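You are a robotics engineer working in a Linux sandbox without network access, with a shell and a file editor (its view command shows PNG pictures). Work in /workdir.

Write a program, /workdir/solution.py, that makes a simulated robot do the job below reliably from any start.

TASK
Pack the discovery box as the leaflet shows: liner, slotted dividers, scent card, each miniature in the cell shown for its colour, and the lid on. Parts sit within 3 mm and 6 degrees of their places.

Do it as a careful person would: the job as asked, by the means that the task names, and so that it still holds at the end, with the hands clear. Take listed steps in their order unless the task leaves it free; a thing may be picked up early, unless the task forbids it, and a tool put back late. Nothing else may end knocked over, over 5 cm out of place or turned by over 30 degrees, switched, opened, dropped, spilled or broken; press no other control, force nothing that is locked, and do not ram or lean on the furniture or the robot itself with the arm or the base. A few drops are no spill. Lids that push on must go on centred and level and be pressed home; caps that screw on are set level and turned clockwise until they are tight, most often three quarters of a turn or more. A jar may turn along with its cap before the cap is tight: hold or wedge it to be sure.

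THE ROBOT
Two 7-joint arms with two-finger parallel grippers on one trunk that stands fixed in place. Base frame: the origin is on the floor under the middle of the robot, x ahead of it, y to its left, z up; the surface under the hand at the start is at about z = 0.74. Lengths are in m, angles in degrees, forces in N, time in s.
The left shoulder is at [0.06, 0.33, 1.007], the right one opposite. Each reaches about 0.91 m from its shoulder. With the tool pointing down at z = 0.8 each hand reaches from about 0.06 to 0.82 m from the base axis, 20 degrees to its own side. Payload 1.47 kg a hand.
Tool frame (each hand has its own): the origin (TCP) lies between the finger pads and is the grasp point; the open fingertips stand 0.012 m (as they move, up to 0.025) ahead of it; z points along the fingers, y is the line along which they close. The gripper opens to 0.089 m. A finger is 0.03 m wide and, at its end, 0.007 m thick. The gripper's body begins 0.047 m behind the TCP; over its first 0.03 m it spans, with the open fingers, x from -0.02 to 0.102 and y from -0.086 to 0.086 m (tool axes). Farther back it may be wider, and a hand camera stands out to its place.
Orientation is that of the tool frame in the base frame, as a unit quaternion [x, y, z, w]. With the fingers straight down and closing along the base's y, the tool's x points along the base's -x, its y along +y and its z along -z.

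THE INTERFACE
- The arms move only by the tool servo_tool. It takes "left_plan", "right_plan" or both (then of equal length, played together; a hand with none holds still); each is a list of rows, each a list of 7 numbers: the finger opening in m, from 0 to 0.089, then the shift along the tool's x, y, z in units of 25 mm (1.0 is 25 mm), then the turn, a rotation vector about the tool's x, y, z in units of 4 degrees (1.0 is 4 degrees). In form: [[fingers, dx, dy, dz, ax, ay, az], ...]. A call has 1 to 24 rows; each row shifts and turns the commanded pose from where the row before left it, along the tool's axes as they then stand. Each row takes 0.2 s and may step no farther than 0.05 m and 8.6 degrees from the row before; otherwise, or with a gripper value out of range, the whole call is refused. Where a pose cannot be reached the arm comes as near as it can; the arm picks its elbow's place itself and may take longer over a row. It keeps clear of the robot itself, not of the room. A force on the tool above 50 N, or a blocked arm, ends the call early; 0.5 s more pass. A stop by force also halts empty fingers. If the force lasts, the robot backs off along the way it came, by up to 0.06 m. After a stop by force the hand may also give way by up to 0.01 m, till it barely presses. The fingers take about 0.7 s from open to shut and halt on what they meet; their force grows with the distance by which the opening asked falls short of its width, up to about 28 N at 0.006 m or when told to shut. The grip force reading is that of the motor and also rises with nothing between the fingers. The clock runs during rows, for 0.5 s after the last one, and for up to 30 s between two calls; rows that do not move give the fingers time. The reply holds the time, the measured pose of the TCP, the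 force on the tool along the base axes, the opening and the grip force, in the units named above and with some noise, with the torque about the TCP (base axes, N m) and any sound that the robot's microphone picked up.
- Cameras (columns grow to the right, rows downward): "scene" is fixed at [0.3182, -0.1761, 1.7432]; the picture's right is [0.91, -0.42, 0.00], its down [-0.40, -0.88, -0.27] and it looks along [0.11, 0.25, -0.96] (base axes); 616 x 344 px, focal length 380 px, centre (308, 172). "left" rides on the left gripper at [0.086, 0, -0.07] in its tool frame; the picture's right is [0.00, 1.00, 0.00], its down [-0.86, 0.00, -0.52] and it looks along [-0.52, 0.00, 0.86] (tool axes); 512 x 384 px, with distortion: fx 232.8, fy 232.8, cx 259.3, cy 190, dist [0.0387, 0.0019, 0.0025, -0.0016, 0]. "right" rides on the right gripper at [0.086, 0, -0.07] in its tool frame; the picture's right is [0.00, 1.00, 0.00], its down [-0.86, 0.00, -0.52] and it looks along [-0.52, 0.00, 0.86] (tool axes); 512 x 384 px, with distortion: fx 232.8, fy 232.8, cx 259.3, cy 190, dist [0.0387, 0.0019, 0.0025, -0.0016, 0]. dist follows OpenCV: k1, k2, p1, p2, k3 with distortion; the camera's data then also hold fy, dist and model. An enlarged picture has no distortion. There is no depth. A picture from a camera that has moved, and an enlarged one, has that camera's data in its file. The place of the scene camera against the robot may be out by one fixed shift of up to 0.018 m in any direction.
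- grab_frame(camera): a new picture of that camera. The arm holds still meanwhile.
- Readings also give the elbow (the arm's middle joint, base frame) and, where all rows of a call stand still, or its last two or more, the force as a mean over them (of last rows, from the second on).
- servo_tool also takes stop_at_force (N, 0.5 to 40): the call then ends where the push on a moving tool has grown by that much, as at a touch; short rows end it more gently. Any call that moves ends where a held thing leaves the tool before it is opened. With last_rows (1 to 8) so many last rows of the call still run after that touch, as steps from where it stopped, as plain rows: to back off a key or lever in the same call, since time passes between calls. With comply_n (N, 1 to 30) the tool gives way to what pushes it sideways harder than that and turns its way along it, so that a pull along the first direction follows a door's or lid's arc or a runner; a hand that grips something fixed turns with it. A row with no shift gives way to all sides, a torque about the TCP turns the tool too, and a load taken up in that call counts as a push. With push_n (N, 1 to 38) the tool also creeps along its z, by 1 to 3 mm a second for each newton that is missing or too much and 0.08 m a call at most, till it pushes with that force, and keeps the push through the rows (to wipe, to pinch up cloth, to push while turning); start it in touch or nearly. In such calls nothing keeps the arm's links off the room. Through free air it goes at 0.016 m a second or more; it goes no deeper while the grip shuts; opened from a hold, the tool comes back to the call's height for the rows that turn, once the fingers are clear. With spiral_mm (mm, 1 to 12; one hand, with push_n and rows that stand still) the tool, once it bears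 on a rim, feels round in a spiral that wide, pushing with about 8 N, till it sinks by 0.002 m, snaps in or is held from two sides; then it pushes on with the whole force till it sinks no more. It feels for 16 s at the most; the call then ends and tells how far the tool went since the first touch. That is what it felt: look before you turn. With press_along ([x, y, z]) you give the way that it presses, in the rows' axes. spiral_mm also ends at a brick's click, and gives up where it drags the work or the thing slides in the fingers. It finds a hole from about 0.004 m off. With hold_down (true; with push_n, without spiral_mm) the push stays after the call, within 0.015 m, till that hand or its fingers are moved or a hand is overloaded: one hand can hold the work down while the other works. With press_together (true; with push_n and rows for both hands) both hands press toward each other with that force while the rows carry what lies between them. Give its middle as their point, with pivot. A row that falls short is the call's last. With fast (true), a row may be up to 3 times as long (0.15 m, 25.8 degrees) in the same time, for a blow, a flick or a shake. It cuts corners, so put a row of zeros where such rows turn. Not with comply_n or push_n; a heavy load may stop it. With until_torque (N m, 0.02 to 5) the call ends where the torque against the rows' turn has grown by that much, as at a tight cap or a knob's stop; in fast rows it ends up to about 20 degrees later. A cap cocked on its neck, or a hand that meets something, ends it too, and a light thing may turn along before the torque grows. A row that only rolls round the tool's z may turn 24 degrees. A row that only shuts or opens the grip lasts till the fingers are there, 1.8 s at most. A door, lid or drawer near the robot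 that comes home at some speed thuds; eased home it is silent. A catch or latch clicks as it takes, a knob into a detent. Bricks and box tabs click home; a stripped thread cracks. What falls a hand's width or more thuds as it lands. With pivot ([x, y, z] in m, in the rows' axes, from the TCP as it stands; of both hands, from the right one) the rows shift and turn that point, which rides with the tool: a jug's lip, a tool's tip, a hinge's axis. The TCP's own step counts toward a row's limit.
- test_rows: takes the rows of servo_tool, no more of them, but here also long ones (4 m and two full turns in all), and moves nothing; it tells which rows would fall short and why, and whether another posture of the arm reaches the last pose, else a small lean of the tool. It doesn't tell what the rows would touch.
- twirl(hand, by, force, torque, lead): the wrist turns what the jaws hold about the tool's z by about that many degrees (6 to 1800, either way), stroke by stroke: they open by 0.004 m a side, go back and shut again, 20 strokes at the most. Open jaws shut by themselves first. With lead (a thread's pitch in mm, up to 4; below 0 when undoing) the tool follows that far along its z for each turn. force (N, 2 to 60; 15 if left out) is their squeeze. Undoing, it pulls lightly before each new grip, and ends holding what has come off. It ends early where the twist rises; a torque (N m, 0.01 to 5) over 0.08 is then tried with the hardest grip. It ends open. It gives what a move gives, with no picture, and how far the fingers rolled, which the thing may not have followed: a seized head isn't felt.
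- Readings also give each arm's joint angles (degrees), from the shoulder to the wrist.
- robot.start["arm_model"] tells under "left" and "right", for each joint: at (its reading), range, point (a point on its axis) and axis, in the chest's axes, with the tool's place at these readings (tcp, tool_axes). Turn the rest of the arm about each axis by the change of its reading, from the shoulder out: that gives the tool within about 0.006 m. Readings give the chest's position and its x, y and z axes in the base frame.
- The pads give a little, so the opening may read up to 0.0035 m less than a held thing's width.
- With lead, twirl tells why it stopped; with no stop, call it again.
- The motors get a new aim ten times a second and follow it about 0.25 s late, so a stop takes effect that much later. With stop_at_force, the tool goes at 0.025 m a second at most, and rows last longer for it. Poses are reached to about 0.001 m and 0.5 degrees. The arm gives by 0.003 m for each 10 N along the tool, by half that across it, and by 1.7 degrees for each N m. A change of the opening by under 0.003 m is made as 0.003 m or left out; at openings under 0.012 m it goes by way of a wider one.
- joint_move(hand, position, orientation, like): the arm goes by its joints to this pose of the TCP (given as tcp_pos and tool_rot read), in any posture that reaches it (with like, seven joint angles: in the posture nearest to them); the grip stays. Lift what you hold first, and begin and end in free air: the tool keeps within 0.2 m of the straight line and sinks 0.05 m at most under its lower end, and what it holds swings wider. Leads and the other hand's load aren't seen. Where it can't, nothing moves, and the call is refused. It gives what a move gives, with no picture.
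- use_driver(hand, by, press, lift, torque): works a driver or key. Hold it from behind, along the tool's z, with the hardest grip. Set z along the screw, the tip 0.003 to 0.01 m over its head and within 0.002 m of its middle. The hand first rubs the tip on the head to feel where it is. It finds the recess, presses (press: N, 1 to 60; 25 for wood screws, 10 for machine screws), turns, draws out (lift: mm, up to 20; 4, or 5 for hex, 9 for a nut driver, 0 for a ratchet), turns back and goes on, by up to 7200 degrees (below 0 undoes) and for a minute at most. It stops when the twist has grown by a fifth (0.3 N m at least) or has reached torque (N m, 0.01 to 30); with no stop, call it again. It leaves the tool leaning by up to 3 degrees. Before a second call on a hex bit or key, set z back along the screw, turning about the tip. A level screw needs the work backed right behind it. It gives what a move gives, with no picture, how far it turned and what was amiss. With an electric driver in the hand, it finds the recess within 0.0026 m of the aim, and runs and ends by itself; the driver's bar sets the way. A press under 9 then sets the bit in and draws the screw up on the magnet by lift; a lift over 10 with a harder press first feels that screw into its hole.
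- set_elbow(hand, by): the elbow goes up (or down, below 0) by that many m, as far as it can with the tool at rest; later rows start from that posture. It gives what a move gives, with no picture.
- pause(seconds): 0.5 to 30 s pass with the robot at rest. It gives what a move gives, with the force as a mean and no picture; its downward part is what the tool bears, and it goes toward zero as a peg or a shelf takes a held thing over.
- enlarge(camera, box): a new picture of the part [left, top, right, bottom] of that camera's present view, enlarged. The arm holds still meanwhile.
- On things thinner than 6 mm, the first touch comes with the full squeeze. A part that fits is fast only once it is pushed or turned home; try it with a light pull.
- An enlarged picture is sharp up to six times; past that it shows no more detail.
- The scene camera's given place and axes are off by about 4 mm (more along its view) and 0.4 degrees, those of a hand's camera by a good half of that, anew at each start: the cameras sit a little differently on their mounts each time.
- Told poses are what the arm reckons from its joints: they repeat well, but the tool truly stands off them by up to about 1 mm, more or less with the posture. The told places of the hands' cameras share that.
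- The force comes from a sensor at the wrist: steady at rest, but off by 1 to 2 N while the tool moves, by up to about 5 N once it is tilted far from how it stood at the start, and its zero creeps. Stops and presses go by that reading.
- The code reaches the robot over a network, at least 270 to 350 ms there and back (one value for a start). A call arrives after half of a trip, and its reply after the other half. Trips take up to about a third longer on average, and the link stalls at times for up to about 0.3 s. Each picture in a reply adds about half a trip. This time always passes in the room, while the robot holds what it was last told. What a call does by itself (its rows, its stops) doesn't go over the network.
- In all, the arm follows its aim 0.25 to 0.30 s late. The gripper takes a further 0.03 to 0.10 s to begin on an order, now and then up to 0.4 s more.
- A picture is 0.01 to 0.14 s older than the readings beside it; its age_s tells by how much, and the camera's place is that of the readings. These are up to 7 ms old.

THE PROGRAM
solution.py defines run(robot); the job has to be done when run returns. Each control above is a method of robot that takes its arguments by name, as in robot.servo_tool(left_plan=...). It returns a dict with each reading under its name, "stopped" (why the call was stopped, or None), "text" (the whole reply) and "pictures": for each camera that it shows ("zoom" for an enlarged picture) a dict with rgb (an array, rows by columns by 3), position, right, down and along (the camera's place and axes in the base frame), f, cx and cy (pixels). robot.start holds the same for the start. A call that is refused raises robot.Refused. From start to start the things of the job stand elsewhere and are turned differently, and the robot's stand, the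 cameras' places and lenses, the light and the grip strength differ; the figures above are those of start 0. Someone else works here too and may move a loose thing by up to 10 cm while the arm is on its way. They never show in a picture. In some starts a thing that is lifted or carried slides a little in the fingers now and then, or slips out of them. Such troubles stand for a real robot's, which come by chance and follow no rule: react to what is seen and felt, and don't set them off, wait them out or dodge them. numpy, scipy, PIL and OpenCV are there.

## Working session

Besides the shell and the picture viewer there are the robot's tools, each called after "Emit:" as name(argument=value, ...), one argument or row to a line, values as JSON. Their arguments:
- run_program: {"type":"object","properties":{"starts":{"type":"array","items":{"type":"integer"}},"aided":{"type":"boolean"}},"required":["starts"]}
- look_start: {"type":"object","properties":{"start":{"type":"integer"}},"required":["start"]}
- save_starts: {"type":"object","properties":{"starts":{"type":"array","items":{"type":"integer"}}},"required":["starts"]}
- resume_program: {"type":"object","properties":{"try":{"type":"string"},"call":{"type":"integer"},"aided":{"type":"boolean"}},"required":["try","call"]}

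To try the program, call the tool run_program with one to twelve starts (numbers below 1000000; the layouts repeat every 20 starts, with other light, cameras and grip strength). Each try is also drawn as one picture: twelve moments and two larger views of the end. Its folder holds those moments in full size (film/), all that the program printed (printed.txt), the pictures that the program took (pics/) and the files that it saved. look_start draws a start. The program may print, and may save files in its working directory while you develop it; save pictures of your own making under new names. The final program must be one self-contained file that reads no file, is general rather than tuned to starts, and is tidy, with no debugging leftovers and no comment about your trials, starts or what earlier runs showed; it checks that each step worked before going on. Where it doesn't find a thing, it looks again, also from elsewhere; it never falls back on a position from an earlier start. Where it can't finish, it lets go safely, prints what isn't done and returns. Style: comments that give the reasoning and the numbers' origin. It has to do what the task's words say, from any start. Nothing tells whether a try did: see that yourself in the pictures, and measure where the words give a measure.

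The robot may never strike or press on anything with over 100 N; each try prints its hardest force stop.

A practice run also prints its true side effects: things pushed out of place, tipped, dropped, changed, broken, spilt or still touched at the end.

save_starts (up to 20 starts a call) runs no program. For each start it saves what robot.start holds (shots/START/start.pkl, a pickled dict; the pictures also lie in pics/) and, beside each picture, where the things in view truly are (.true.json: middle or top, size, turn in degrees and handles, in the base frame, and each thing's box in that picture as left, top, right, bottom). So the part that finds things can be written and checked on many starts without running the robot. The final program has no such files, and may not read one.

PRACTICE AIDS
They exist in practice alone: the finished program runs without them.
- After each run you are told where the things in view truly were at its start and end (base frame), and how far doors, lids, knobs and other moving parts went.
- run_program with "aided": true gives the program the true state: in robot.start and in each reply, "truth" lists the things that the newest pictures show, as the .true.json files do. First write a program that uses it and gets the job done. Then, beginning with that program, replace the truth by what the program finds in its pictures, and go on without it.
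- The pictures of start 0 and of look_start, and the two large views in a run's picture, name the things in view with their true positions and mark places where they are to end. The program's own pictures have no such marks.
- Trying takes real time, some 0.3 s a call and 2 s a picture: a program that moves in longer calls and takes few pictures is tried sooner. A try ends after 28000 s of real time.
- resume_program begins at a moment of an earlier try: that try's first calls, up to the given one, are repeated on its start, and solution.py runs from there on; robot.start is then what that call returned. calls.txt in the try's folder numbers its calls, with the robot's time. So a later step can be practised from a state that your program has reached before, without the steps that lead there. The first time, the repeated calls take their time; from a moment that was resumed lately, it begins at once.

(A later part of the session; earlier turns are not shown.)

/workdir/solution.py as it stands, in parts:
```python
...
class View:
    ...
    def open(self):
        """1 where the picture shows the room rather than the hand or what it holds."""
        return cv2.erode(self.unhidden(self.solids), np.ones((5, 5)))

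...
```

View /tmp/a.png

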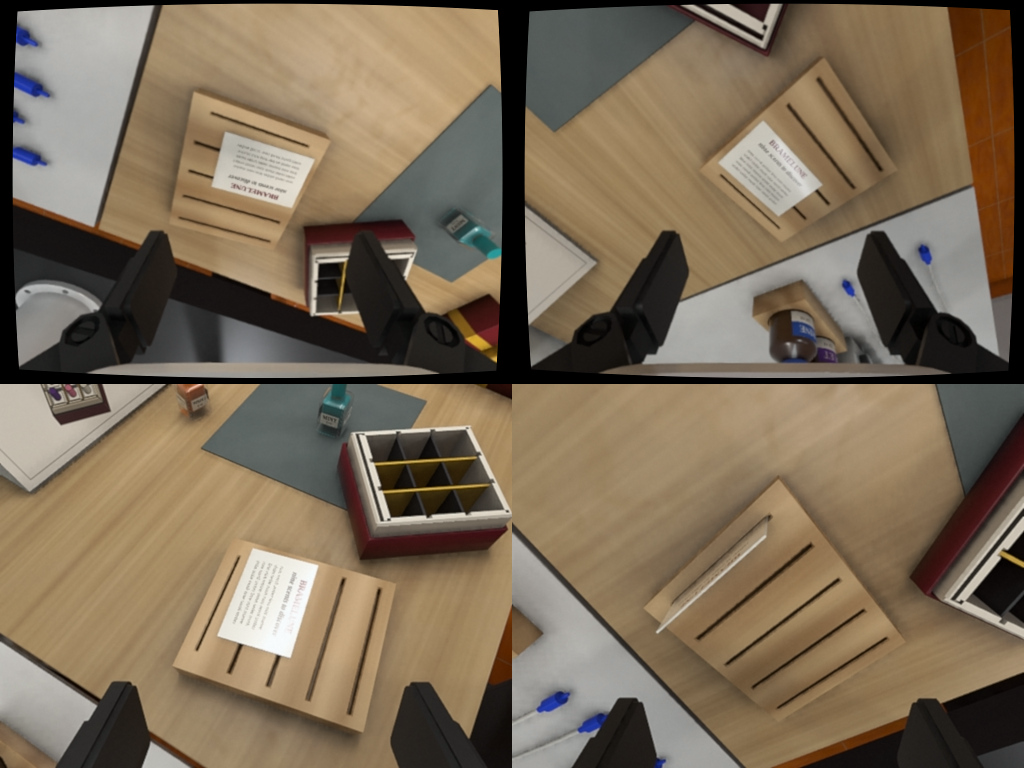

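View /tmp/b.png

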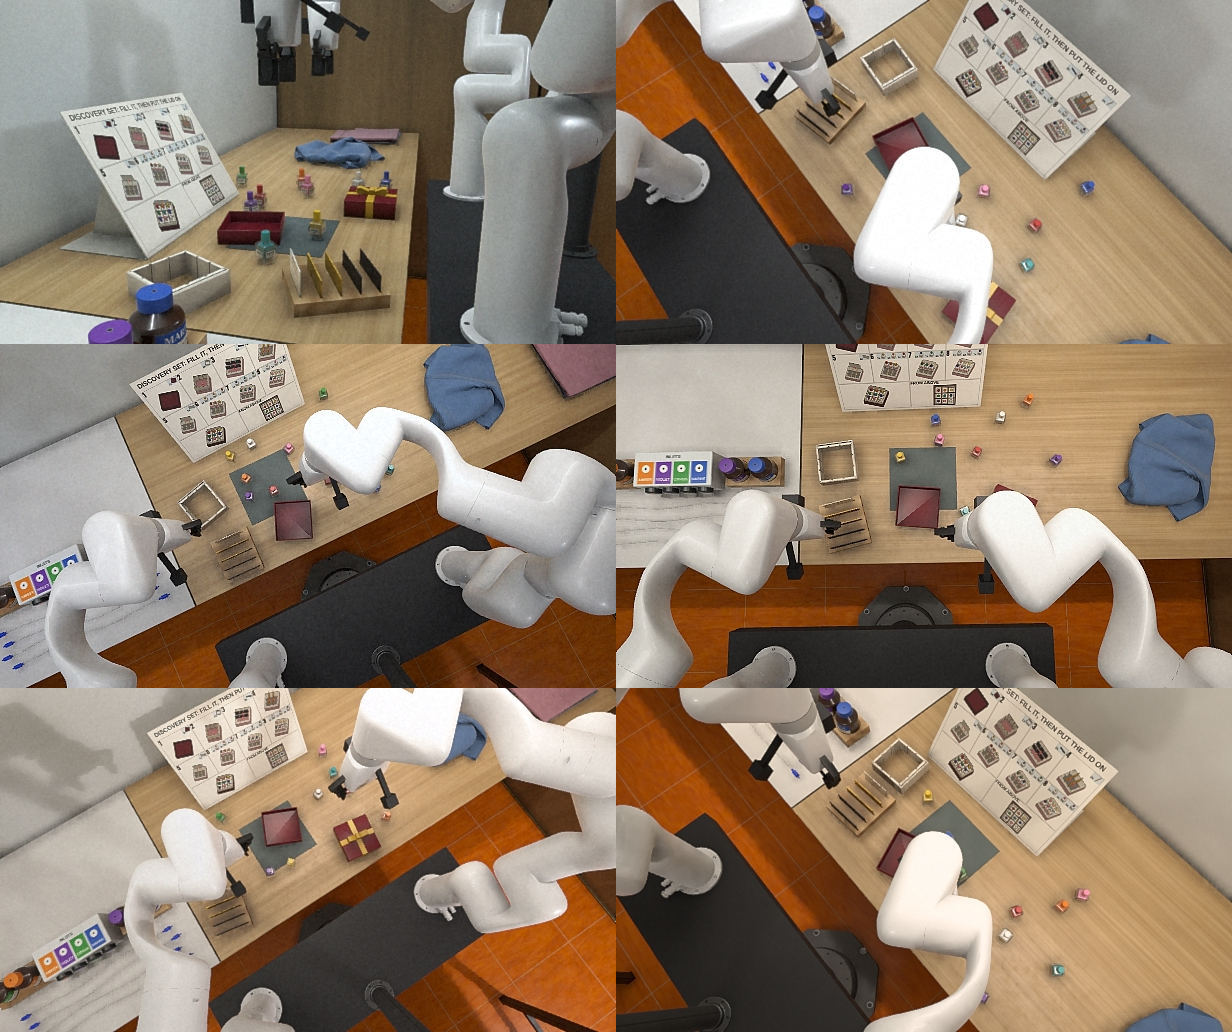

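```bash
cd /workdir && cat build.sh && ./build.sh final && wc -l solution.py src/*.py && python3 -c "import ast;ast.parse(open('solution.py').read())" && cat src/dev_hooks.py
```

```text
#!/bin/bash
cd /workdir
if [ "$1" = final ]; then cat src/[a-z]_*.py > solution.py; else cat src/[a-z]_*.py src/dev_hooks.py $1 > solution.py; fi
python3 -m py_compile solution.py && wc -l solution.py
2179 solution.py
  2179 solution.py
   121 src/a_geom.py
   484 src/b_shapes.py
   475 src/c_vision.py
   243 src/d_arm.py
   104 src/dev_hooks.py
   856 src/e_job.py
  4462 total

# ======================= development hooks (not part of the final program)
import pickle, os, time as _time
_N=[0]; _LOG=[]
def _log(*a):
    with open('log.txt','a') as f: _print(*a,file=f)
_print=print
def print(*a,**k):
    _print(*a,**k); _log('>>',*a)
def overlay(view,shape,T,im=None):
    if im is None: im=view.rgb[:,:,::-1].copy()
    e=Edges(view,shape,T,1.5)
    if e.count:
        sc=max(0.5,2*e.pixel)
        off,found=e.nearest(sc)
        for u,o,f in zip(view.project(e.points),off,found):
            cv2.circle(im,tuple((u*16).astype(int).tolist()),12,(0,255,0) if f and abs(o)<0.6*sc else (255,0,255),-1,cv2.LINE_AA,4)
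    return im
def fmt(T): return f'[{T[0,3]:.1f} {T[1,3]:.1f} {T[2,3]:.1f} yaw {yaw_of(T):.1f} tilt {min(tilt_of(T),180-tilt_of(T)):.1f}]' if T is not None else 'None'
def fmt6(D): return np.round(np.r_[D[:3,3],turn_of(D)],2).tolist()
_CALL=[0]; _DEPTH=[0]; _TRUTH=[None]
def _flush(): pass
def _save(kind,r,views,shape,guess,spread,pivot,note=''):
    _N[0]+=1; nm=type(shape).__name__; pv=guess if pivot is None else pivot
    if r.pose is None: return
    _log(f'   {kind}{_N[0]:03d} {nm} m={r.matched:.2f} n={r.count:.0f} {fmt(r.pose)} d={fmt6(inverse(pv)@r.pose@inverse(guess)@pv)} {note}')
    os.makedirs('fits',exist_ok=True)
    if kind=='fallen': nm='Fallen'
    cv2.imwrite(f'fits/{_N[0]:03d}_{nm}.jpg',np.hstack([overlay(v,shape,r.pose) for v in views[-3:]]),[1,88])
    attrs={k:v for k,v in vars(shape).items() if k in('length','colour')}; attrs['n']=len(getattr(shape,'plates',[]))
    pickle.dump(dict(views=[dict(rgb=cv2.imencode('.jpg',v.rgb,[1,97,cv2.IMWRITE_JPEG_SAMPLING_FACTOR,cv2.IMWRITE_JPEG_SAMPLING_FACTOR_444])[1],focal=v.focal,centre=v.centre,told=v.told,pose=v.pose,solids=v.solids,wood=v.wood) for v in views],shape=type(shape).__name__,attrs=attrs,guess=guess,spread=spread,pivot=pivot,result=r.pose,matched=r.matched,truth=_TRUTH[0]),open(f'fits/{_N[0]:03d}_{nm}.pkl','wb'))
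def _outer(f,after):
    def g(*a,**k):
        _DEPTH[0]+=1
        try: r=f(*a,**k)
        finally: _DEPTH[0]-=1
        if not _DEPTH[0]: after(r,*a,**k)
        return r
    return g
def _tr(shape):
    return [f"TRUE {t['centre']} yaw {t['yaw']} tilt {t['tilt']}" for t in (_TRUTH[0] or []) if t['name']==getattr(shape,'colour','')+' miniature']
fit=_outer(fit,lambda r,views,shape,guess,spread,pivot=None,thorough=True:_save('fit',r,views,shape,guess,spread,pivot))
fit_turned=_outer(fit_turned,lambda r,views,shape,guesses,spread,pivot=None:_save('fit',r,views,shape,min(guesses,key=lambda g:difference(g,r.pose)[1]),spread,pivot))
fit_fallen=_outer(fit_fallen,lambda r,views,shape,point:_save('fallen',r,views,shape,pose(point),None,None,f'mid {apply(r.pose,(0,0,28)).round(0)} axis {r.pose[:3,2].round(2)} {_tr(shape)}'))
fit_mount=_outer(fit_mount,lambda r,views,shape,guess:_log(f'   mount {len(views)}',(fmt6(r[0])[:3],fmt(r[1])) if r else None))
def _loose(r,space,shape,seeds):
    _save('loose',r,space.views,shape,r.pose,None,None,f'merit {r.merit:.2f} mid {apply(r.pose,shape.extent.mean(0)).round(0)} slots {slots_show(space.views,shape,r.pose) if shape.slotted else 0:.2f}')
fit_loose=_outer(fit_loose,_loose)
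_feel=Arm.feel_to
def feel_to(self,goal,force,step):
    f0=self.force; q0=np.array(self.reading[self.side+'_torque']); z0=self.aim[2,3]; r=_feel(self,goal,force,step)
    _log(f'   feel {self.side[0]} {z0:.0f}>{goal[2,3]:.0f} short={r:.1f} err={np.round(self.pose[:3,3]-goal[:3,3],1).tolist()} dF={np.round(self.force-f0,1).tolist()} dQ={np.round((np.array(self.reading[self.side+'_torque'])-q0)@self.pose[:3,:3],2).tolist()} gap={self.gap:.1f} c{_CALL[0]}')
    return r
Arm.feel_to=feel_to
_spot=TableMap.spot
def spot(self,shape,allowed,turns):
    _flush(); T,s=_spot(self,shape,allowed,turns); _log(f'   spot {type(shape).__name__} {getattr(shape,"colour","")} {s:.2f} {fmt(T)}'); return T,s
TableMap.spot=spot
def _trace(name):
    f=getattr(Packer,name)
    def g(self,*a,**k):
        _flush()
        _log(name,*[x.name if isinstance(x,Thing) else x.side if isinstance(x,Arm) else '' for x in a],f'c{_CALL[0]}',*[f'j={[round(j) for j in x.joints]} {fmt(x.pose)}' for x in a if isinstance(x,Arm)])
        try: return f(self,*a,**k)
        finally: _flush()
    setattr(Packer,name,g)
for _n in _TRACE if '_TRACE' in globals() else ('overview','locate','locate_miniature','locate_fallen','examine_fallen','hand_over','examine','calibrate','read_leaflet','pick','set_down','put_aside','pack','press','line_up','check_cells','pack_level'):
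    if hasattr(Packer,_n): _trace(_n)
_plan=Packer.plan
def plan(self,thing,seat):
    t=_time.process_time(); a,g,p=_plan(self,thing,seat)
    _log(f'   plan {a.side} span {thing.shape.span(g)} tool {fmt(thing.pose@g)} effort {self.effort(a,thing,thing.pose,g):.1f} place {fmt(p)} {_time.process_time()-t:.0f}s'); return a,g,p
Packer.plan=plan
_blobs=Packer.blobs
def blobs(self,*a):
    r=_blobs(self,*a); _log('   blobs',np.round(r[:4]).tolist()); return r
Packer.blobs=blobs
class _Spy:
    def __init__(s,r): s._r=r; s.start=r.start; s.Refused=r.Refused
    def __getattr__(s,n):
        f=getattr(s._r,n)
        def g(**k):
            r=f(**k); _CALL[0]+=1
            if r.get('truth'): _TRUTH[0]=r['truth']
            if r.get('stopped') and 'as much as was asked' not in r['stopped']: _log(f'   STOP c{_CALL[0]}',r['stopped'][:200],r['left_tcp_pos'],r['right_tcp_pos'],r['left_finger_gap'],r['right_finger_gap'])
            if n=='joint_move': _log('   joint_move',r[k['hand']+'_joint angles'],r[k['hand']+'_tcp_pos'],f'c{_CALL[0]}')
            for l in r.get('text','').split('\n'):
                if 'sound' in l or 'heard' in l or 'microphone' in l: _log(f'   SOUND c{_CALL[0]}',l[:120])
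            return r
        return g
_run=run
def run(robot):
    t0=_time.time()
    try: _run(_Spy(robot))
    except Exception:
        import traceback; print(traceback.format_exc()[-900:])
    finally: _flush(); _log(f'real {_time.time()-t0:.0f}s cpu {_time.process_time():.0f}s')


_cap=cap_shows
def cap_shows(views,colour,T):
    r=_cap(views,colour,T)
    if r>0.25: _log(f'   cap {colour} {r:.2f}')
    return r
```

```bash
cd /workdir && cat src/a_geom.py src/b_shapes.py
```

```text
import contextlib
import itertools
from functools import cache, cached_property

import cv2
import numpy as np
from scipy import ndimage, optimize
from scipy.spatial.transform import Rotation

# All lengths are mm and all angles degrees; metres appear only at the robot's interface.
TABLE = 740.0
WORKPLACE = (150, -650), (1000, 550)  # corners of all that either hand can reach or see well
X, Y, Z = np.eye(3)


class Trouble(Exception):
    """A step did not work; whoever catches it looks again and retries."""


class Dropped(Trouble):
    """What a hand held has left it."""


class Short(Trouble):
    """A hand did not get where it was sent."""


class Lost(Trouble):
    """Trying again will not help."""


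# ---------------------------------------------------------------- poses (4 x 4 matrices)

def pose(position=(0, 0, 0), turn=(0, 0, 0)):
    """A pose from a position and a rotation vector."""
    T = np.eye(4)
    T[:3, :3] = Rotation.from_rotvec(np.radians(turn)).as_matrix()
    T[:3, 3] = position
    return T


def upright(x=0.0, y=0.0, z=0.0, yaw=0.0):
    return pose((x, y, z), (0, 0, yaw))


def tool_down(position, yaw, lean=0.0):
    """Fingers down and the camera on the side that `yaw` points away from. With `lean` the
    fingers swing toward the camera's side, which brings the camera over them."""
    return upright(*position, yaw) @ pose(turn=(0, 180 + lean, 0))


def finger_tip(gap):
    """How far the fingertips stand ahead of the TCP; the fingers swing on links."""
    return np.interp(gap, (0, 20, 50, 89), (24.4, 25.1, 22.5, 12))


def raised(T, height):
    return upright(z=height) @ T


def inverse(T):
    return np.linalg.inv(T)


def apply(T, points):
    return np.asarray(points, float) @ T[:3, :3].T + T[:3, 3]


def turn_of(T):
    return np.degrees(Rotation.from_matrix(T[:3, :3]).as_rotvec())


def difference(A, B):
    """How far apart two poses are, as (mm, degrees)."""
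    D = inverse(A) @ B
    return np.linalg.norm(D[:3, 3]), np.linalg.norm(turn_of(D))


def is_near(A, B, distance, angle):
    return np.linalg.norm(A[:3, 3] - B[:3, 3]) < distance and difference(A, B)[1] < angle


def yaw_of(T):
    """Heading of a thing or a tool, read from its y axis, which a lean leaves level."""
    return np.degrees(np.arctan2(-T[0, 1], T[1, 1]))


def tilt_of(T):
    return np.degrees(np.arccos(np.clip(T[2, 2], -1, 1)))


def wrap(angle):
    return (angle + 180) % 360 - 180


def unit(v):
    return v / np.maximum(np.linalg.norm(v, axis=-1, keepdims=True), 1e-9)


def block(x, y, z):
    """A solid block from its three (low, high) ranges."""
    return np.sort(np.array([x, y, z], float), axis=1).T


def corners_of(solid, margin=0.0):
    return np.array(list(itertools.product(*zip(solid[0] - margin, solid[1] + margin))))


def hidden(points, eye, solids):
    """Which points have one of the (pose, block) solids between them and the eye."""
    out = np.zeros(len(points), bool)
    for T, (low, high) in solids:
        into = inverse(T)
        p = apply(into, points)
        ray = apply(into, eye) - p
        ray[np.abs(ray) < 1e-9] = 1e-9
        a, b = (low - p) / ray, (high - p) / ray
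        enter, leave = np.minimum(a, b).max(1), np.maximum(a, b).min(1)
        out |= (leave > np.maximum(enter, 0.002)) & (enter < 1)
    return out

# ---------------------------------------------------------------- the parts of the kit
# Their sizes were measured by fitting these outlines to close-ups from several sides.

def edge(start, end, inward, channel, sign=1, radius=0.0, step=2.5):
    """Sample points along an edge. `inward` points to the part's side of it, where the picture's
    `channel` is higher (sign 1), lower (-1) or just different (0). With a radius, the line is the
    axis of a rounding, whose outline depends on the view."""
    start, end = np.array(start, float), np.array(end, float)
    count = max(1, round(np.linalg.norm(end - start) / step))
    along = unit(end - start)
    return [(*(start + (end - start) * (i + 0.5) / count), *along, *inward,
             CHANNELS.index(channel), sign, radius) for i in range(count)]


def placed(T, outline, eye):
    """The edges of outline(eye) for something that stands at T."""
    R = T[:3, :3]
    return [(*apply(T, e[:3]), *R @ e[3:6], *R @ e[6:9], *e[9:])
            for e in outline(apply(inverse(T), eye))]


def four_sides(eye, one_side):
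    """The edges of one_side(k, eye), which describes side k as if it faced +y, on all sides."""
    return [e for k in range(4)
            for e in placed(upright(yaw=90 * k), lambda local: one_side(k, local), eye)]


def walls(outer, inner, height):
    """Four walls from the outer and inner (x low, x high, y low, y high)."""
    return [block((outer[0], inner[0]), outer[2:], (0, height)),
            block((inner[1], outer[1]), outer[2:], (0, height)),
            block(outer[:2], (outer[2], inner[2]), (0, height)),
            block(outer[:2], (inner[3], outer[3]), (0, height))]


def square_ring(inner, outer):
    return lambda x, y: (np.maximum(abs(x), abs(y)) >= inner) & (np.maximum(abs(x), abs(y)) < outer)


def round_ring(inner, outer):
    return lambda x, y: (np.hypot(x, y) >= inner) & (np.hypot(x, y) < outer)


def strips(x_from, x_to, y_middles, half_width):
    """Strips along x, on both sides of the y axis."""
    return lambda x, y: ((abs(x) >= x_from) & (abs(x) < x_to)
                         & np.any([abs(y - middle) < half_width for middle in y_middles], 0))


class Shape:
    """A kind of part, with its origin under its middle.

    extent        the block that holds it
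    solids        blocks that hide what lies behind them
    outline(eye)  the edges that show from `eye`, for measuring its pose
    pattern       (weight, colours, height, region) terms by which it is spotted on the table
    grips(lean)   tool poses that hold it; the fingers then read `width`"""

    turns = range(0, 90, 4)  # headings at which the pattern is tried
    guesses = (0, 90)  # further turns that only the outline can tell apart
    symmetry = 2  # in how many headings it looks and fits the same
    spread = (2, 2, 1.2, 1, 1, 2)  # of a spotted pose; it may stand on the edge of the 2 mm mat
    leans = (0,)
    mouth = 40.0  # how far above home its foot meets the seat: the liner's height
    peek = (0, 0, 0)  # where it hovers, in the tool's axes, while it and its seat are measured
    wide = False  # so wide that it hides its seat when it is right over it
    slotted = 0
    push = 3.0  # N with which it is set home
    loose = 0  # up to what height above home it may be let go, to be pressed home afterwards
    colours = ()  # those that could be taken for another part's
    least_upright = 0.5  # cosine of the tilt up to which it is sought after a fall

    @cached_property
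    def marks(self):
        """The pattern as (weight, colour, points), to try it in any attitude."""
        x, y = np.random.default_rng(0).uniform(-80, 80, (2, 3000))
        return [(weight, colour, np.c_[x, y, np.full(len(x), height)][region(x, y)][:40])
                for weight, colour, height, region in self.pattern]

    @property
    def bulk(self):
        """The blocks that a hand must keep out of."""
        return self.solids

    def span(self, grip):
        """What the fingers read when they hold it by this grip."""
        return self.width

    def beyond(self, grip):
        """How much deeper than the grip the fingers may feel their way."""
        return 0

    def reach_down(self, grip):
        """How far below its top the fingertips are."""
        return self.height - apply(grip, [(x, 0, finger_tip(self.width)) for x in (-15, 15)])[:, 2].min()

    def suits(self, grip):
        """Whether it can be set into its seat by this grip."""
        return True

    def stop_short(self, grip):
        """How far above home the fingers have to let go of it."""
        return 0

    def pinch(self, tips, yaw, lean=0.0):
        """The tool pose that has the middle of the fingertips at `tips`."""
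        return tool_down(tips, yaw, lean) @ pose((0, 0, -finger_tip(self.width)))


class Box(Shape):
    half, height, wall, floor = (58.5, 61.4), 30.0, 3.0, 3.5
    extent = block((-58.5, 58.5), (-61.4, 61.4), (0, 30))
    solids = walls((-57.5, 57.5, -60.4, 60.4), (-55.8, 55.8, -58.7, 58.7), 29)
    pattern = [(0.6, "maroon", 18, square_ring(45, 58)), (0.4, "maroon", 18, square_ring(0, 30)),
               (-0.7, "maroon", 18, square_ring(66, 76)), (-1, "gold", 40, square_ring(0, 20))]

    def outline(self, eye):
        def side(k, eye):
            out, r = self.half[1 - k % 2], 1.0
            top, inner = self.height - r, out - self.wall
            if eye[1] > out:
                return edge((-52, out - r, r), (52, out - r, r), Z, "maroon", radius=r)
            return (edge((-54, out - r, top), (54, out - r, top), -Y - Z, "maroon", radius=r)
                    + edge((-50, inner, self.floor), (50, inner, self.floor), Y, "any", 0, step=5))
        return four_sides(eye, side)


class Liner(Shape):
    """Origin under the middle of the nine cells; the card's pocket is on the +y side."""
    height, inner, groove_end, pitch, width = 40.0, 48.5, 51.5, 33.0, 6.0
    pocket = (54.2, 57.5)
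    offset = 2.9  # from the cells' middle to the middle of the outer walls
    extent = block((-54.5, 54.5), (-54.5, 60.3), (0, 40))
    solids = walls((-54.2, 54.2, -54.2, 60), (-48.8, 48.8, -48.8, 48.8), 39.7)
    pattern = [(1.2, "white", 41, square_ring(50, 55)), (-0.7, "white", 41, square_ring(0, 35)),
               (-0.5, "white", 41, square_ring(62, 70))]
    guesses, symmetry, colours = (0, 90, 180, 270), 1, ["white"]
    mouth, peek, wide, loose = Box.height - Box.floor, (-40, 0, 0), True, 9

    def outline(self, eye):
        top, inner = self.height, self.inner

        def side(k, eye):
            edges = []
            for a, b in ((-46, -20), (-13, 13), (20, 46)):
                edges += edge((a, inner, top), (b, inner, top), Y, "light")
            for x in (-self.pitch / 2, self.pitch / 2):
                edges += edge((x - 1, self.groove_end, top), (x + 1, self.groove_end, top), Y, "light")
                if eye[1] < 0 and abs(eye[0] - x) < -0.6 * eye[1]:
                    for s in (-1, 1):
                        edges += edge((x + 1.4 * s, inner, 5), (x + 1.4 * s, inner, 34), s * X,
                                      "light", step=5)
            if k == 0:
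                for y, inward in zip(self.pocket, (-Y, Y)):
                    edges += edge((-46, y, top), (46, y, top), inward, "light")
            return edges
        return four_sides(eye, side)

    def grips(self, lean):
        """By the middle of a plain wall, deep enough to hold it level even if it slides."""
        return [upright(yaw=wall) @ self.pinch((0, -self.groove_end, self.height - 18), yaw)
                for wall in (-90, 0, 90) for yaw in (0, 180)]

    def suits(self, grip):
        """On less than 4 of the pads, its weight tips it."""
        return self.reach_down(grip) > 9

    def stop_short(self, grip):
        """The outer finger stays 1 over the box's rim."""
        return max(self.reach_down(grip) - (self.height - self.mouth - 1), 0)


CELLS = [(x * Liner.pitch, y * Liner.pitch) for y in (1, 0, -1) for x in (-1, 0, 1)]


class Plate(Shape):
    """A divider or the card, standing on edge along x. A divider is `slotted` from above (1) or
    from below (-1). The fingers reach `depth` down it; their pads begin 5 from the tips."""
    guesses, least_upright = (0,), 0.0

    def __init__(self, length, width, height, depth, colour, channel, slotted=0, peek=(0, 0, 0)):
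        self.length, self.width, self.height, self.depth = length, width, height, depth
        self.colour, self.channel, self.slotted, self.peek = colour, channel, slotted, peek
        self.extent = block((-length / 2, length / 2), (-width / 2, width / 2), (0, height))
        self.solids = [self.extent + [[0.3], [-0.3]]]
        self.colours = ["charcoal" if colour == "black" else colour]
        self.upside_down = pose((0, 0, height), (180, 0, 0))
        self.loose = 28 if slotted else 0  # then a divider is 12 into its grooves

    @cached_property
    def marks(self):
        """Its colour all over its face, and another one 4 beyond its edges."""
        def grid(margin):
            x, z = np.meshgrid(np.linspace(-1, 1, 13) * (self.length / 2 + margin),
                               np.linspace(-margin, self.height + margin, 5))
            return np.dstack([x, 0 * x, z])
        rim = np.vstack([grid(4)[[0, -1]].reshape(-1, 3), grid(4)[:, [0, -1]].reshape(-1, 3)])
        return [(1, *self.colours, grid(-2.5).reshape(-1, 3)), (-0.7, *self.colours, rim)]

    def outline(self, eye):
        low, high = self.extent
        middle = (low + high) / 2
        edges = []
        for axis in range(3):
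            i, j = [k for k in range(3) if k != axis]
            for si, sj in itertools.product((0, 1), repeat=2):
                start = middle.copy()
                start[i], start[j] = self.extent[si, i], self.extent[sj, j]
                outward, end = np.sign(start - middle), start.copy()
                facing = ((eye - start) * outward > 0).sum()
                if axis != 1 and facing == 1:
                    start[axis], end[axis] = low[axis] + 1.5, high[axis] - 1.5
                    edges += edge(start, end, -outward, self.channel, step=1.5)
                elif axis == 1 and facing and abs(eye[1]) < 15:
                    # Seen edge-on, only these short edges tell where it ends, so they count often.
                    start[1], end[1] = -0.1, 0.1
                    look = (self.channel, 1) if facing == 1 else ("any", 0)
                    edges += 12 * edge(start, end, -outward, *look)
        return [e for e in edges if abs(abs(e[0]) - Liner.pitch / 2) > 3.5]

    def grips(self, lean):
        return [self.pinch((0, 0, self.height - self.depth), yaw) for yaw in (0, 180)]

    def top_grips(self):
        """Shallower ones along its upper edge, for where there is less room."""
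        return [self.pinch((x, 0, self.height - 12), yaw) for x in (0, -20, 20) for yaw in (0, 180)]

    def fallen_grips(self):
        """By its faces from all round; a divider, which is stiff, also across its long edges near
        one end, with the camera on that side so that it sees the rest."""
        grips = self.grips(0) + self.top_grips()
        end, top = self.length / 2 - 10, self.height - 9
        places = [(end, top, 45), (end, top, 70), (end, self.height / 2, 90), (end, 9, 110),
                  (end, 9, 135), (end, 9, 160), (20, 10, 180), (0, 10, 180)]
        for (x, z, lean), side, turn in itertools.product(places, (0, 180), (0, 180)):
            grips.append(upright(yaw=side) @ self.pinch((x, 0, z), 0, lean) @ upright(yaw=turn))
        for x, side, face, tilt, lean in itertools.product(
                (38, 22) if self.slotted else (), (0, 180), (-90, 90), (-20, 0, 20), (-25, 0, 25)):
            over = pose((x, 0, self.height / 2), (face + tilt, 0, 0))
            grips.append(upright(yaw=side) @ over @ tool_down((0, 0, 2), 180, lean)
                         @ pose((0, 0, -finger_tip(self.height))))
        return grips

    def span(self, grip):
        return self.width if abs(grip[1, 1]) > 0.7 else self.height

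    def beyond(self, grip):
        """Across its edges, the fingers feel on down to what it lies on."""
        return 0 if self.span(grip) == self.width else 4 + self.height / 2 * abs(grip[1, 1])

    def suits(self, grip):
        return grip[2, 2] < -0.95 and abs(grip[0, 3]) < 28

    def stop_short(self, grip):
        """The fingers that hold a yellow divider do not fit between the black ones."""
        return self.reach_down(grip) if self.slotted < 0 else 0


# A divider stands 26 out of the rack, and the card 18 out of its pocket.
BLACK_DIVIDER = Plate(102, 2, 36, 21, "black", "black", slotted=1)
YELLOW_DIVIDER = Plate(102, 2, 36, 17, "gold", "yellow", slotted=-1)
# It would not show against the white wall that it goes into, so it is measured beside it.
CARD = Plate(85, 1, 58, 17, "white", "light", peek=(0, 20, 0))


class Rack(Shape):
    """A wooden block on a wooden table: it is known by the plates that still stand in it."""
    extent = block((-63, 63), (-78, 78), (0, 22))
    slots = (-60, -30, 0, 30, 60)
    turns, guesses, symmetry = range(0, 360, 4), (0,), 1

    def __init__(self, stock):
        self.stock = stock

    @property
    def plates(self):
        return [(thing.shape, thing.local) for thing in self.stock
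                if getattr(thing.carrier, "shape", None) is self]

    @property
    def solids(self):
        return [self.extent] + [plate.extent + T[:3, 3] + [[0.3], [-0.3]] for plate, T in self.plates]

    @property
    def bulk(self):
        return [self.extent]

    @property
    def pattern(self):
        filled = {T[1, 3]: plate.colour for plate, T in self.plates}
        terms = []
        for y in self.slots:
            colour, height = (filled[y], 35) if y in filled else ("black", 22)
            terms += [(0.4, colour, height, strips(0, 48, [y], 2)),
                      (-0.3, colour, height, strips(58, 66, [y], 4)),
                      (-0.15, colour, height, strips(0, 48, [y - 15, y + 15], 2))]
        return terms

    def outline(self, eye):
        return [e for plate, T in self.plates for e in placed(T, plate.outline, eye)]


class Miniature(Shape):
    """A clear glass block with a coloured core, a label on each side and a round cap."""
    half, middle, height, width, cap_top = 14.5, 18.0, 56.0, 15.2, 7.1
    extent = block((-14.5, 14.5), (-14.5, 14.5), (0, 56))
    solids = [block((-9, 9), (-9, 9), (3, 30)), block((-4.9, 4.9), (-4.9, 4.9), (33, 55.5))]
    bulk = [block((-14.5, 14.5), (-14.5, 14.5), (0, 36)), block((-7.6, 7.6), (-7.6, 7.6), (36, 56))]
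    # (0 for its colour or 1 for white, normal, corners) of the cap, the core's ends and sides,
    # and the labels
    faces = [(0, None, np.array([(7.5 * np.cos(a), 7.5 * np.sin(a), z)
                                 for a in np.arange(8) * np.pi / 4 for z in (38, 56)]))]
    faces += [(0, s * Z, corners_of(block((-11, 11), (-11, 11), (z, z)))) for s, z in ((1, 34), (-1, 4))]
    faces += [(layer, apply(upright(yaw=yaw), Y), apply(upright(yaw=yaw), corners_of(side)))
              for yaw in range(0, 360, 90)
              for layer, side in ((0, block((-11, 11), (12, 12), (4, 33))),
                                  (1, block((-10, 10), (14.7, 14.7), (12.5, 23.5))))]
    lying = pose((-middle, 0, half), (0, 90, 0))  # from the spot under its middle, cap toward +x
    turns, guesses, symmetry = (0,), range(0, 90, 15), 4
    spread = (1.5, 1.5, 1, 2, 2, 5)
    leans = (0, 10, 20, 33, 48)

    def __init__(self, colour):
        self.colour = colour
        self.colours = [colour, "gold"] if colour in ("yellow", "orange") else [colour]
        self.pattern = [(0.5, colour, 54, round_ring(0, 6)), (0.5, colour, 32, round_ring(0, 11)),
                        (-2, colour, 32, round_ring(26, 36))]

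    def outline(self, eye):
        def side(k, eye):
            edges = []
            if 36 - eye[2] < eye[1] < 25:  # the rounded top edges of the core and the glass
                edges += edge((-7, 9, 31.3), (7, 9, 31.3), -Y - Z, "any", 0, radius=3, step=1)
            if abs(eye[1]) < 25 and eye[2] > 36:
                edges += edge((-9, 13, 34.3), (9, 13, 34.3), -Y - Z, "any", 0, radius=1.5, step=2)
            facing = unit(eye - (0, self.half, self.middle))[1]
            if facing > 0.15:  # the label, which fades when it is seen at a flat angle
                step = max(0.65 / facing, 1)
                for s in (-1, 1):
                    z = self.middle + 5.5 * s
                    edges += edge((-9, 14.7, z), (9, 14.7, z), -s * Z, "light", step=step)
                    edges += edge((10 * s, 14.7, 13), (10 * s, 14.7, 23), -s * X, "light", step=0.7 * step)
            return edges
        edges = four_sides(eye, side)
        for angle in np.radians(np.arange(0, 360, 6)):
            out = np.array([np.cos(angle), np.sin(angle), 0])
            if (out @ eye < 0.3 * np.hypot(*eye[:2])) == (eye[2] > self.height) or np.hypot(*eye[:2]) < 25:
                point, along = self.cap_top * out + self.height * Z, np.cross(Z, out)
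                edges += edge(point - 0.1 * along, point + 0.1 * along, Z - out, "any", 0)
        if np.hypot(*eye[:2]) > abs(eye[2] - self.height):  # from the side, the cap's flanks show
            for s in (-1, 1):
                edges += edge(41 * Z, 54 * Z, s * np.cross(Z, eye), "any", 0, self.width / 2, step=1)
        return edges

    def grips(self, lean):
        """By the cap, 14 deep. Leaning fingers move up and along, so that the lower corner of
        their 30 wide tips still clears the liner's top at 40."""
        slope = np.sin(np.radians(lean))
        return [self.pinch((0, 0, 42 + 6 * slope ** 0.5), yaw, lean) @ pose((12 * slope, 0, 0))
                for yaw in range(0, 360, 15)]

    def fallen_grips(self):
        """Across the glass from all round, across the cap, or from end to end. When it lies, the
        lower corner of the fingertips stays 5 or more over what it lies on."""
        grips = []
        for yaw, lean in itertools.product(range(0, 360, 90), (0, 30, 55, 90, 125, -35, -65, -90, -145)):
            past_axis = np.sign(lean) * max(7.5 - 15 * abs(np.cos(np.radians(lean))), -3)
            grips.append(upright(yaw=yaw) @ self.pinch((-past_axis, 0, self.middle - 1), 0, lean))
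        for yaw, lean in itertools.product(range(0, 360, 45), (-90, 90)):
            grips.append(self.pinch((0, 0, self.height - 3), yaw, lean) @ pose((0, 0, 6)))
            grips.append(self.pinch((0, 0, self.height / 2), yaw, lean) @ upright(0, 0, 5, 90))
        return grips

    def span(self, grip):
        if abs(grip[2, 1]) > 0.5:
            return self.height
        return self.width if apply(grip, (0, 0, finger_tip(20)))[2] > 36 else 2 * self.half


class Lid(Shape):
    """Too wide for the fingers, so it is held by its bow, which lies along x."""
    half, height, ribbon, width, colours = Box.half, 40.0, 8.2, 20.0, ["gold", "maroon"]
    mouth, peek, wide, push = Liner.height + Box.floor - Box.height, (-50, 0, 0), True, 10.0
    extent = block((-58.5, 58.5), (-61.4, 61.4), (0, 59))
    solids = [block((-58, 58), (-61, 61), (0.5, 39.5)), block((-37, 37), (-10.5, 10.5), (40, 59))]

    @property
    def pattern(self):
        def ribbons(x, y):
            return square_ring(0, 57)(x, y) & (np.minimum(abs(x), abs(y)) < 7)

        def quarters(x, y):
            return square_ring(0, 57)(x, y) & (np.minimum(abs(x), abs(y)) > 11)
        return [(0.7, "gold", 40, ribbons), (0.3, "maroon", 40, quarters), (-0.7, "gold", 40, quarters)]

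    def outline(self, eye):
        def side(k, eye):
            out, top, edges = self.half[1 - k % 2], self.height, []
            for s in (-1, 1):
                ends = (s * 11, out, top), (s * 56, out, top)
                edges += edge(*ends, -Y, "maroon") if eye[1] < out else edge(*ends, -Y, "any", 0)
                edges += edge((s * self.ribbon, 12, top), (s * self.ribbon, out - 2, top), s * X,
                              "maroon")
                if eye[1] > out + 10:
                    edges += edge((s * 11, out, 0), (s * 56, out, 0), Z, "any", 0, step=5)
            return edges
        return four_sides(eye, side)

    def grips(self, lean):
        return [self.pinch((0, 0, self.height + 2.5), yaw) for yaw in (0, 180)]


class Leaflet(Shape):
    """A board of 420 x 300 that leans back by 30 degrees; the origin is under its lower edge."""
    extent = block((-210, 210), (0, 400), (0, 264))
    solids, bulk = [], [block((-210, 210), (0, 400), (0, 4))]  # only its foot
    board = pose((0, 0, 4), (-30, 0, 0))
    plan = pose((101.6, 0, 45.2))  # the drawing "from above", on the board
    scale = 0.556  # of that drawing
    pattern = [(0.6, "white", 4, strips(0, 205, [10], 10)), (0.2, "wood", 4, strips(0, 205, [-13], 9)),
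               (0.2, "wood", 4, strips(218, 238, [5], 15)), (-0.3, "white", 4, strips(0, 205, [-13], 9)),
               (-0.3, "white", 4, strips(218, 238, [0], 10))]
    turns = range(-120, -59, 2)  # it faces the robot

    def drawn(self, x, y):
        """Where the drawing shows the point x, y of the box; it has the card at the top."""
        return apply(self.board @ self.plan, (self.scale * x, 0, self.scale * y))

    def outline(self, eye):
        corners = [self.drawn(sx * Box.half[0], sy * Box.half[1])
                   for sx, sy in ((-1, -1), (1, -1), (1, 1), (-1, 1))]
        return [e for a, b in zip(corners, corners[1:] + corners[:1])
                for e in edge(a, b, self.drawn(0, 0) - (a + b) / 2, "light", -1)]


class Thing:
    """A part whose pose is kept relative to what carries it: the table (None), another part or
    an arm."""

    def __init__(self, name, shape, T=None, carrier=None):
        self.name, self.shape, self.local, self.carrier = name, shape, T, carrier
        self.settled = True  # it stands on the table as far as is known
        self.taken_from = None

    @property
    def known(self):
        return self.local is not None and getattr(self.carrier, "known", True)

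    @property
    def pose(self):
        return self.local if self.carrier is None else self.carrier.pose @ self.local

    @pose.setter
    def pose(self, T):
        self.local = T if self.carrier is None else inverse(self.carrier.pose) @ T

    def ride_on(self, carrier):
        T = self.pose
        self.carrier = carrier
        self.pose = T

    def solids(self):
        return [(self.pose, solid) for solid in self.shape.solids]

    def distance(self, points, blocks=None):
        """How near the nearest of the points comes to its bulk or other blocks; negative inside."""
        local = apply(inverse(self.pose), points)
        return min(np.maximum(low - local, local - high).max(-1).min()
                   for low, high in blocks or self.shape.bulk)

    @property
    def middle(self):
        return apply(self.pose, self.shape.extent.mean(0))

    def corners(self, margin=0.0):
        return apply(self.pose, corners_of(self.shape.extent, margin))

    def inset(self, points):
        """How far inside its footprint the points are; negative outside."""
        flat = apply(inverse(self.pose), points)[..., :2]
        low, high = self.shape.extent[:, :2]
        return np.minimum(flat - low, high - flat).min(-1)
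```

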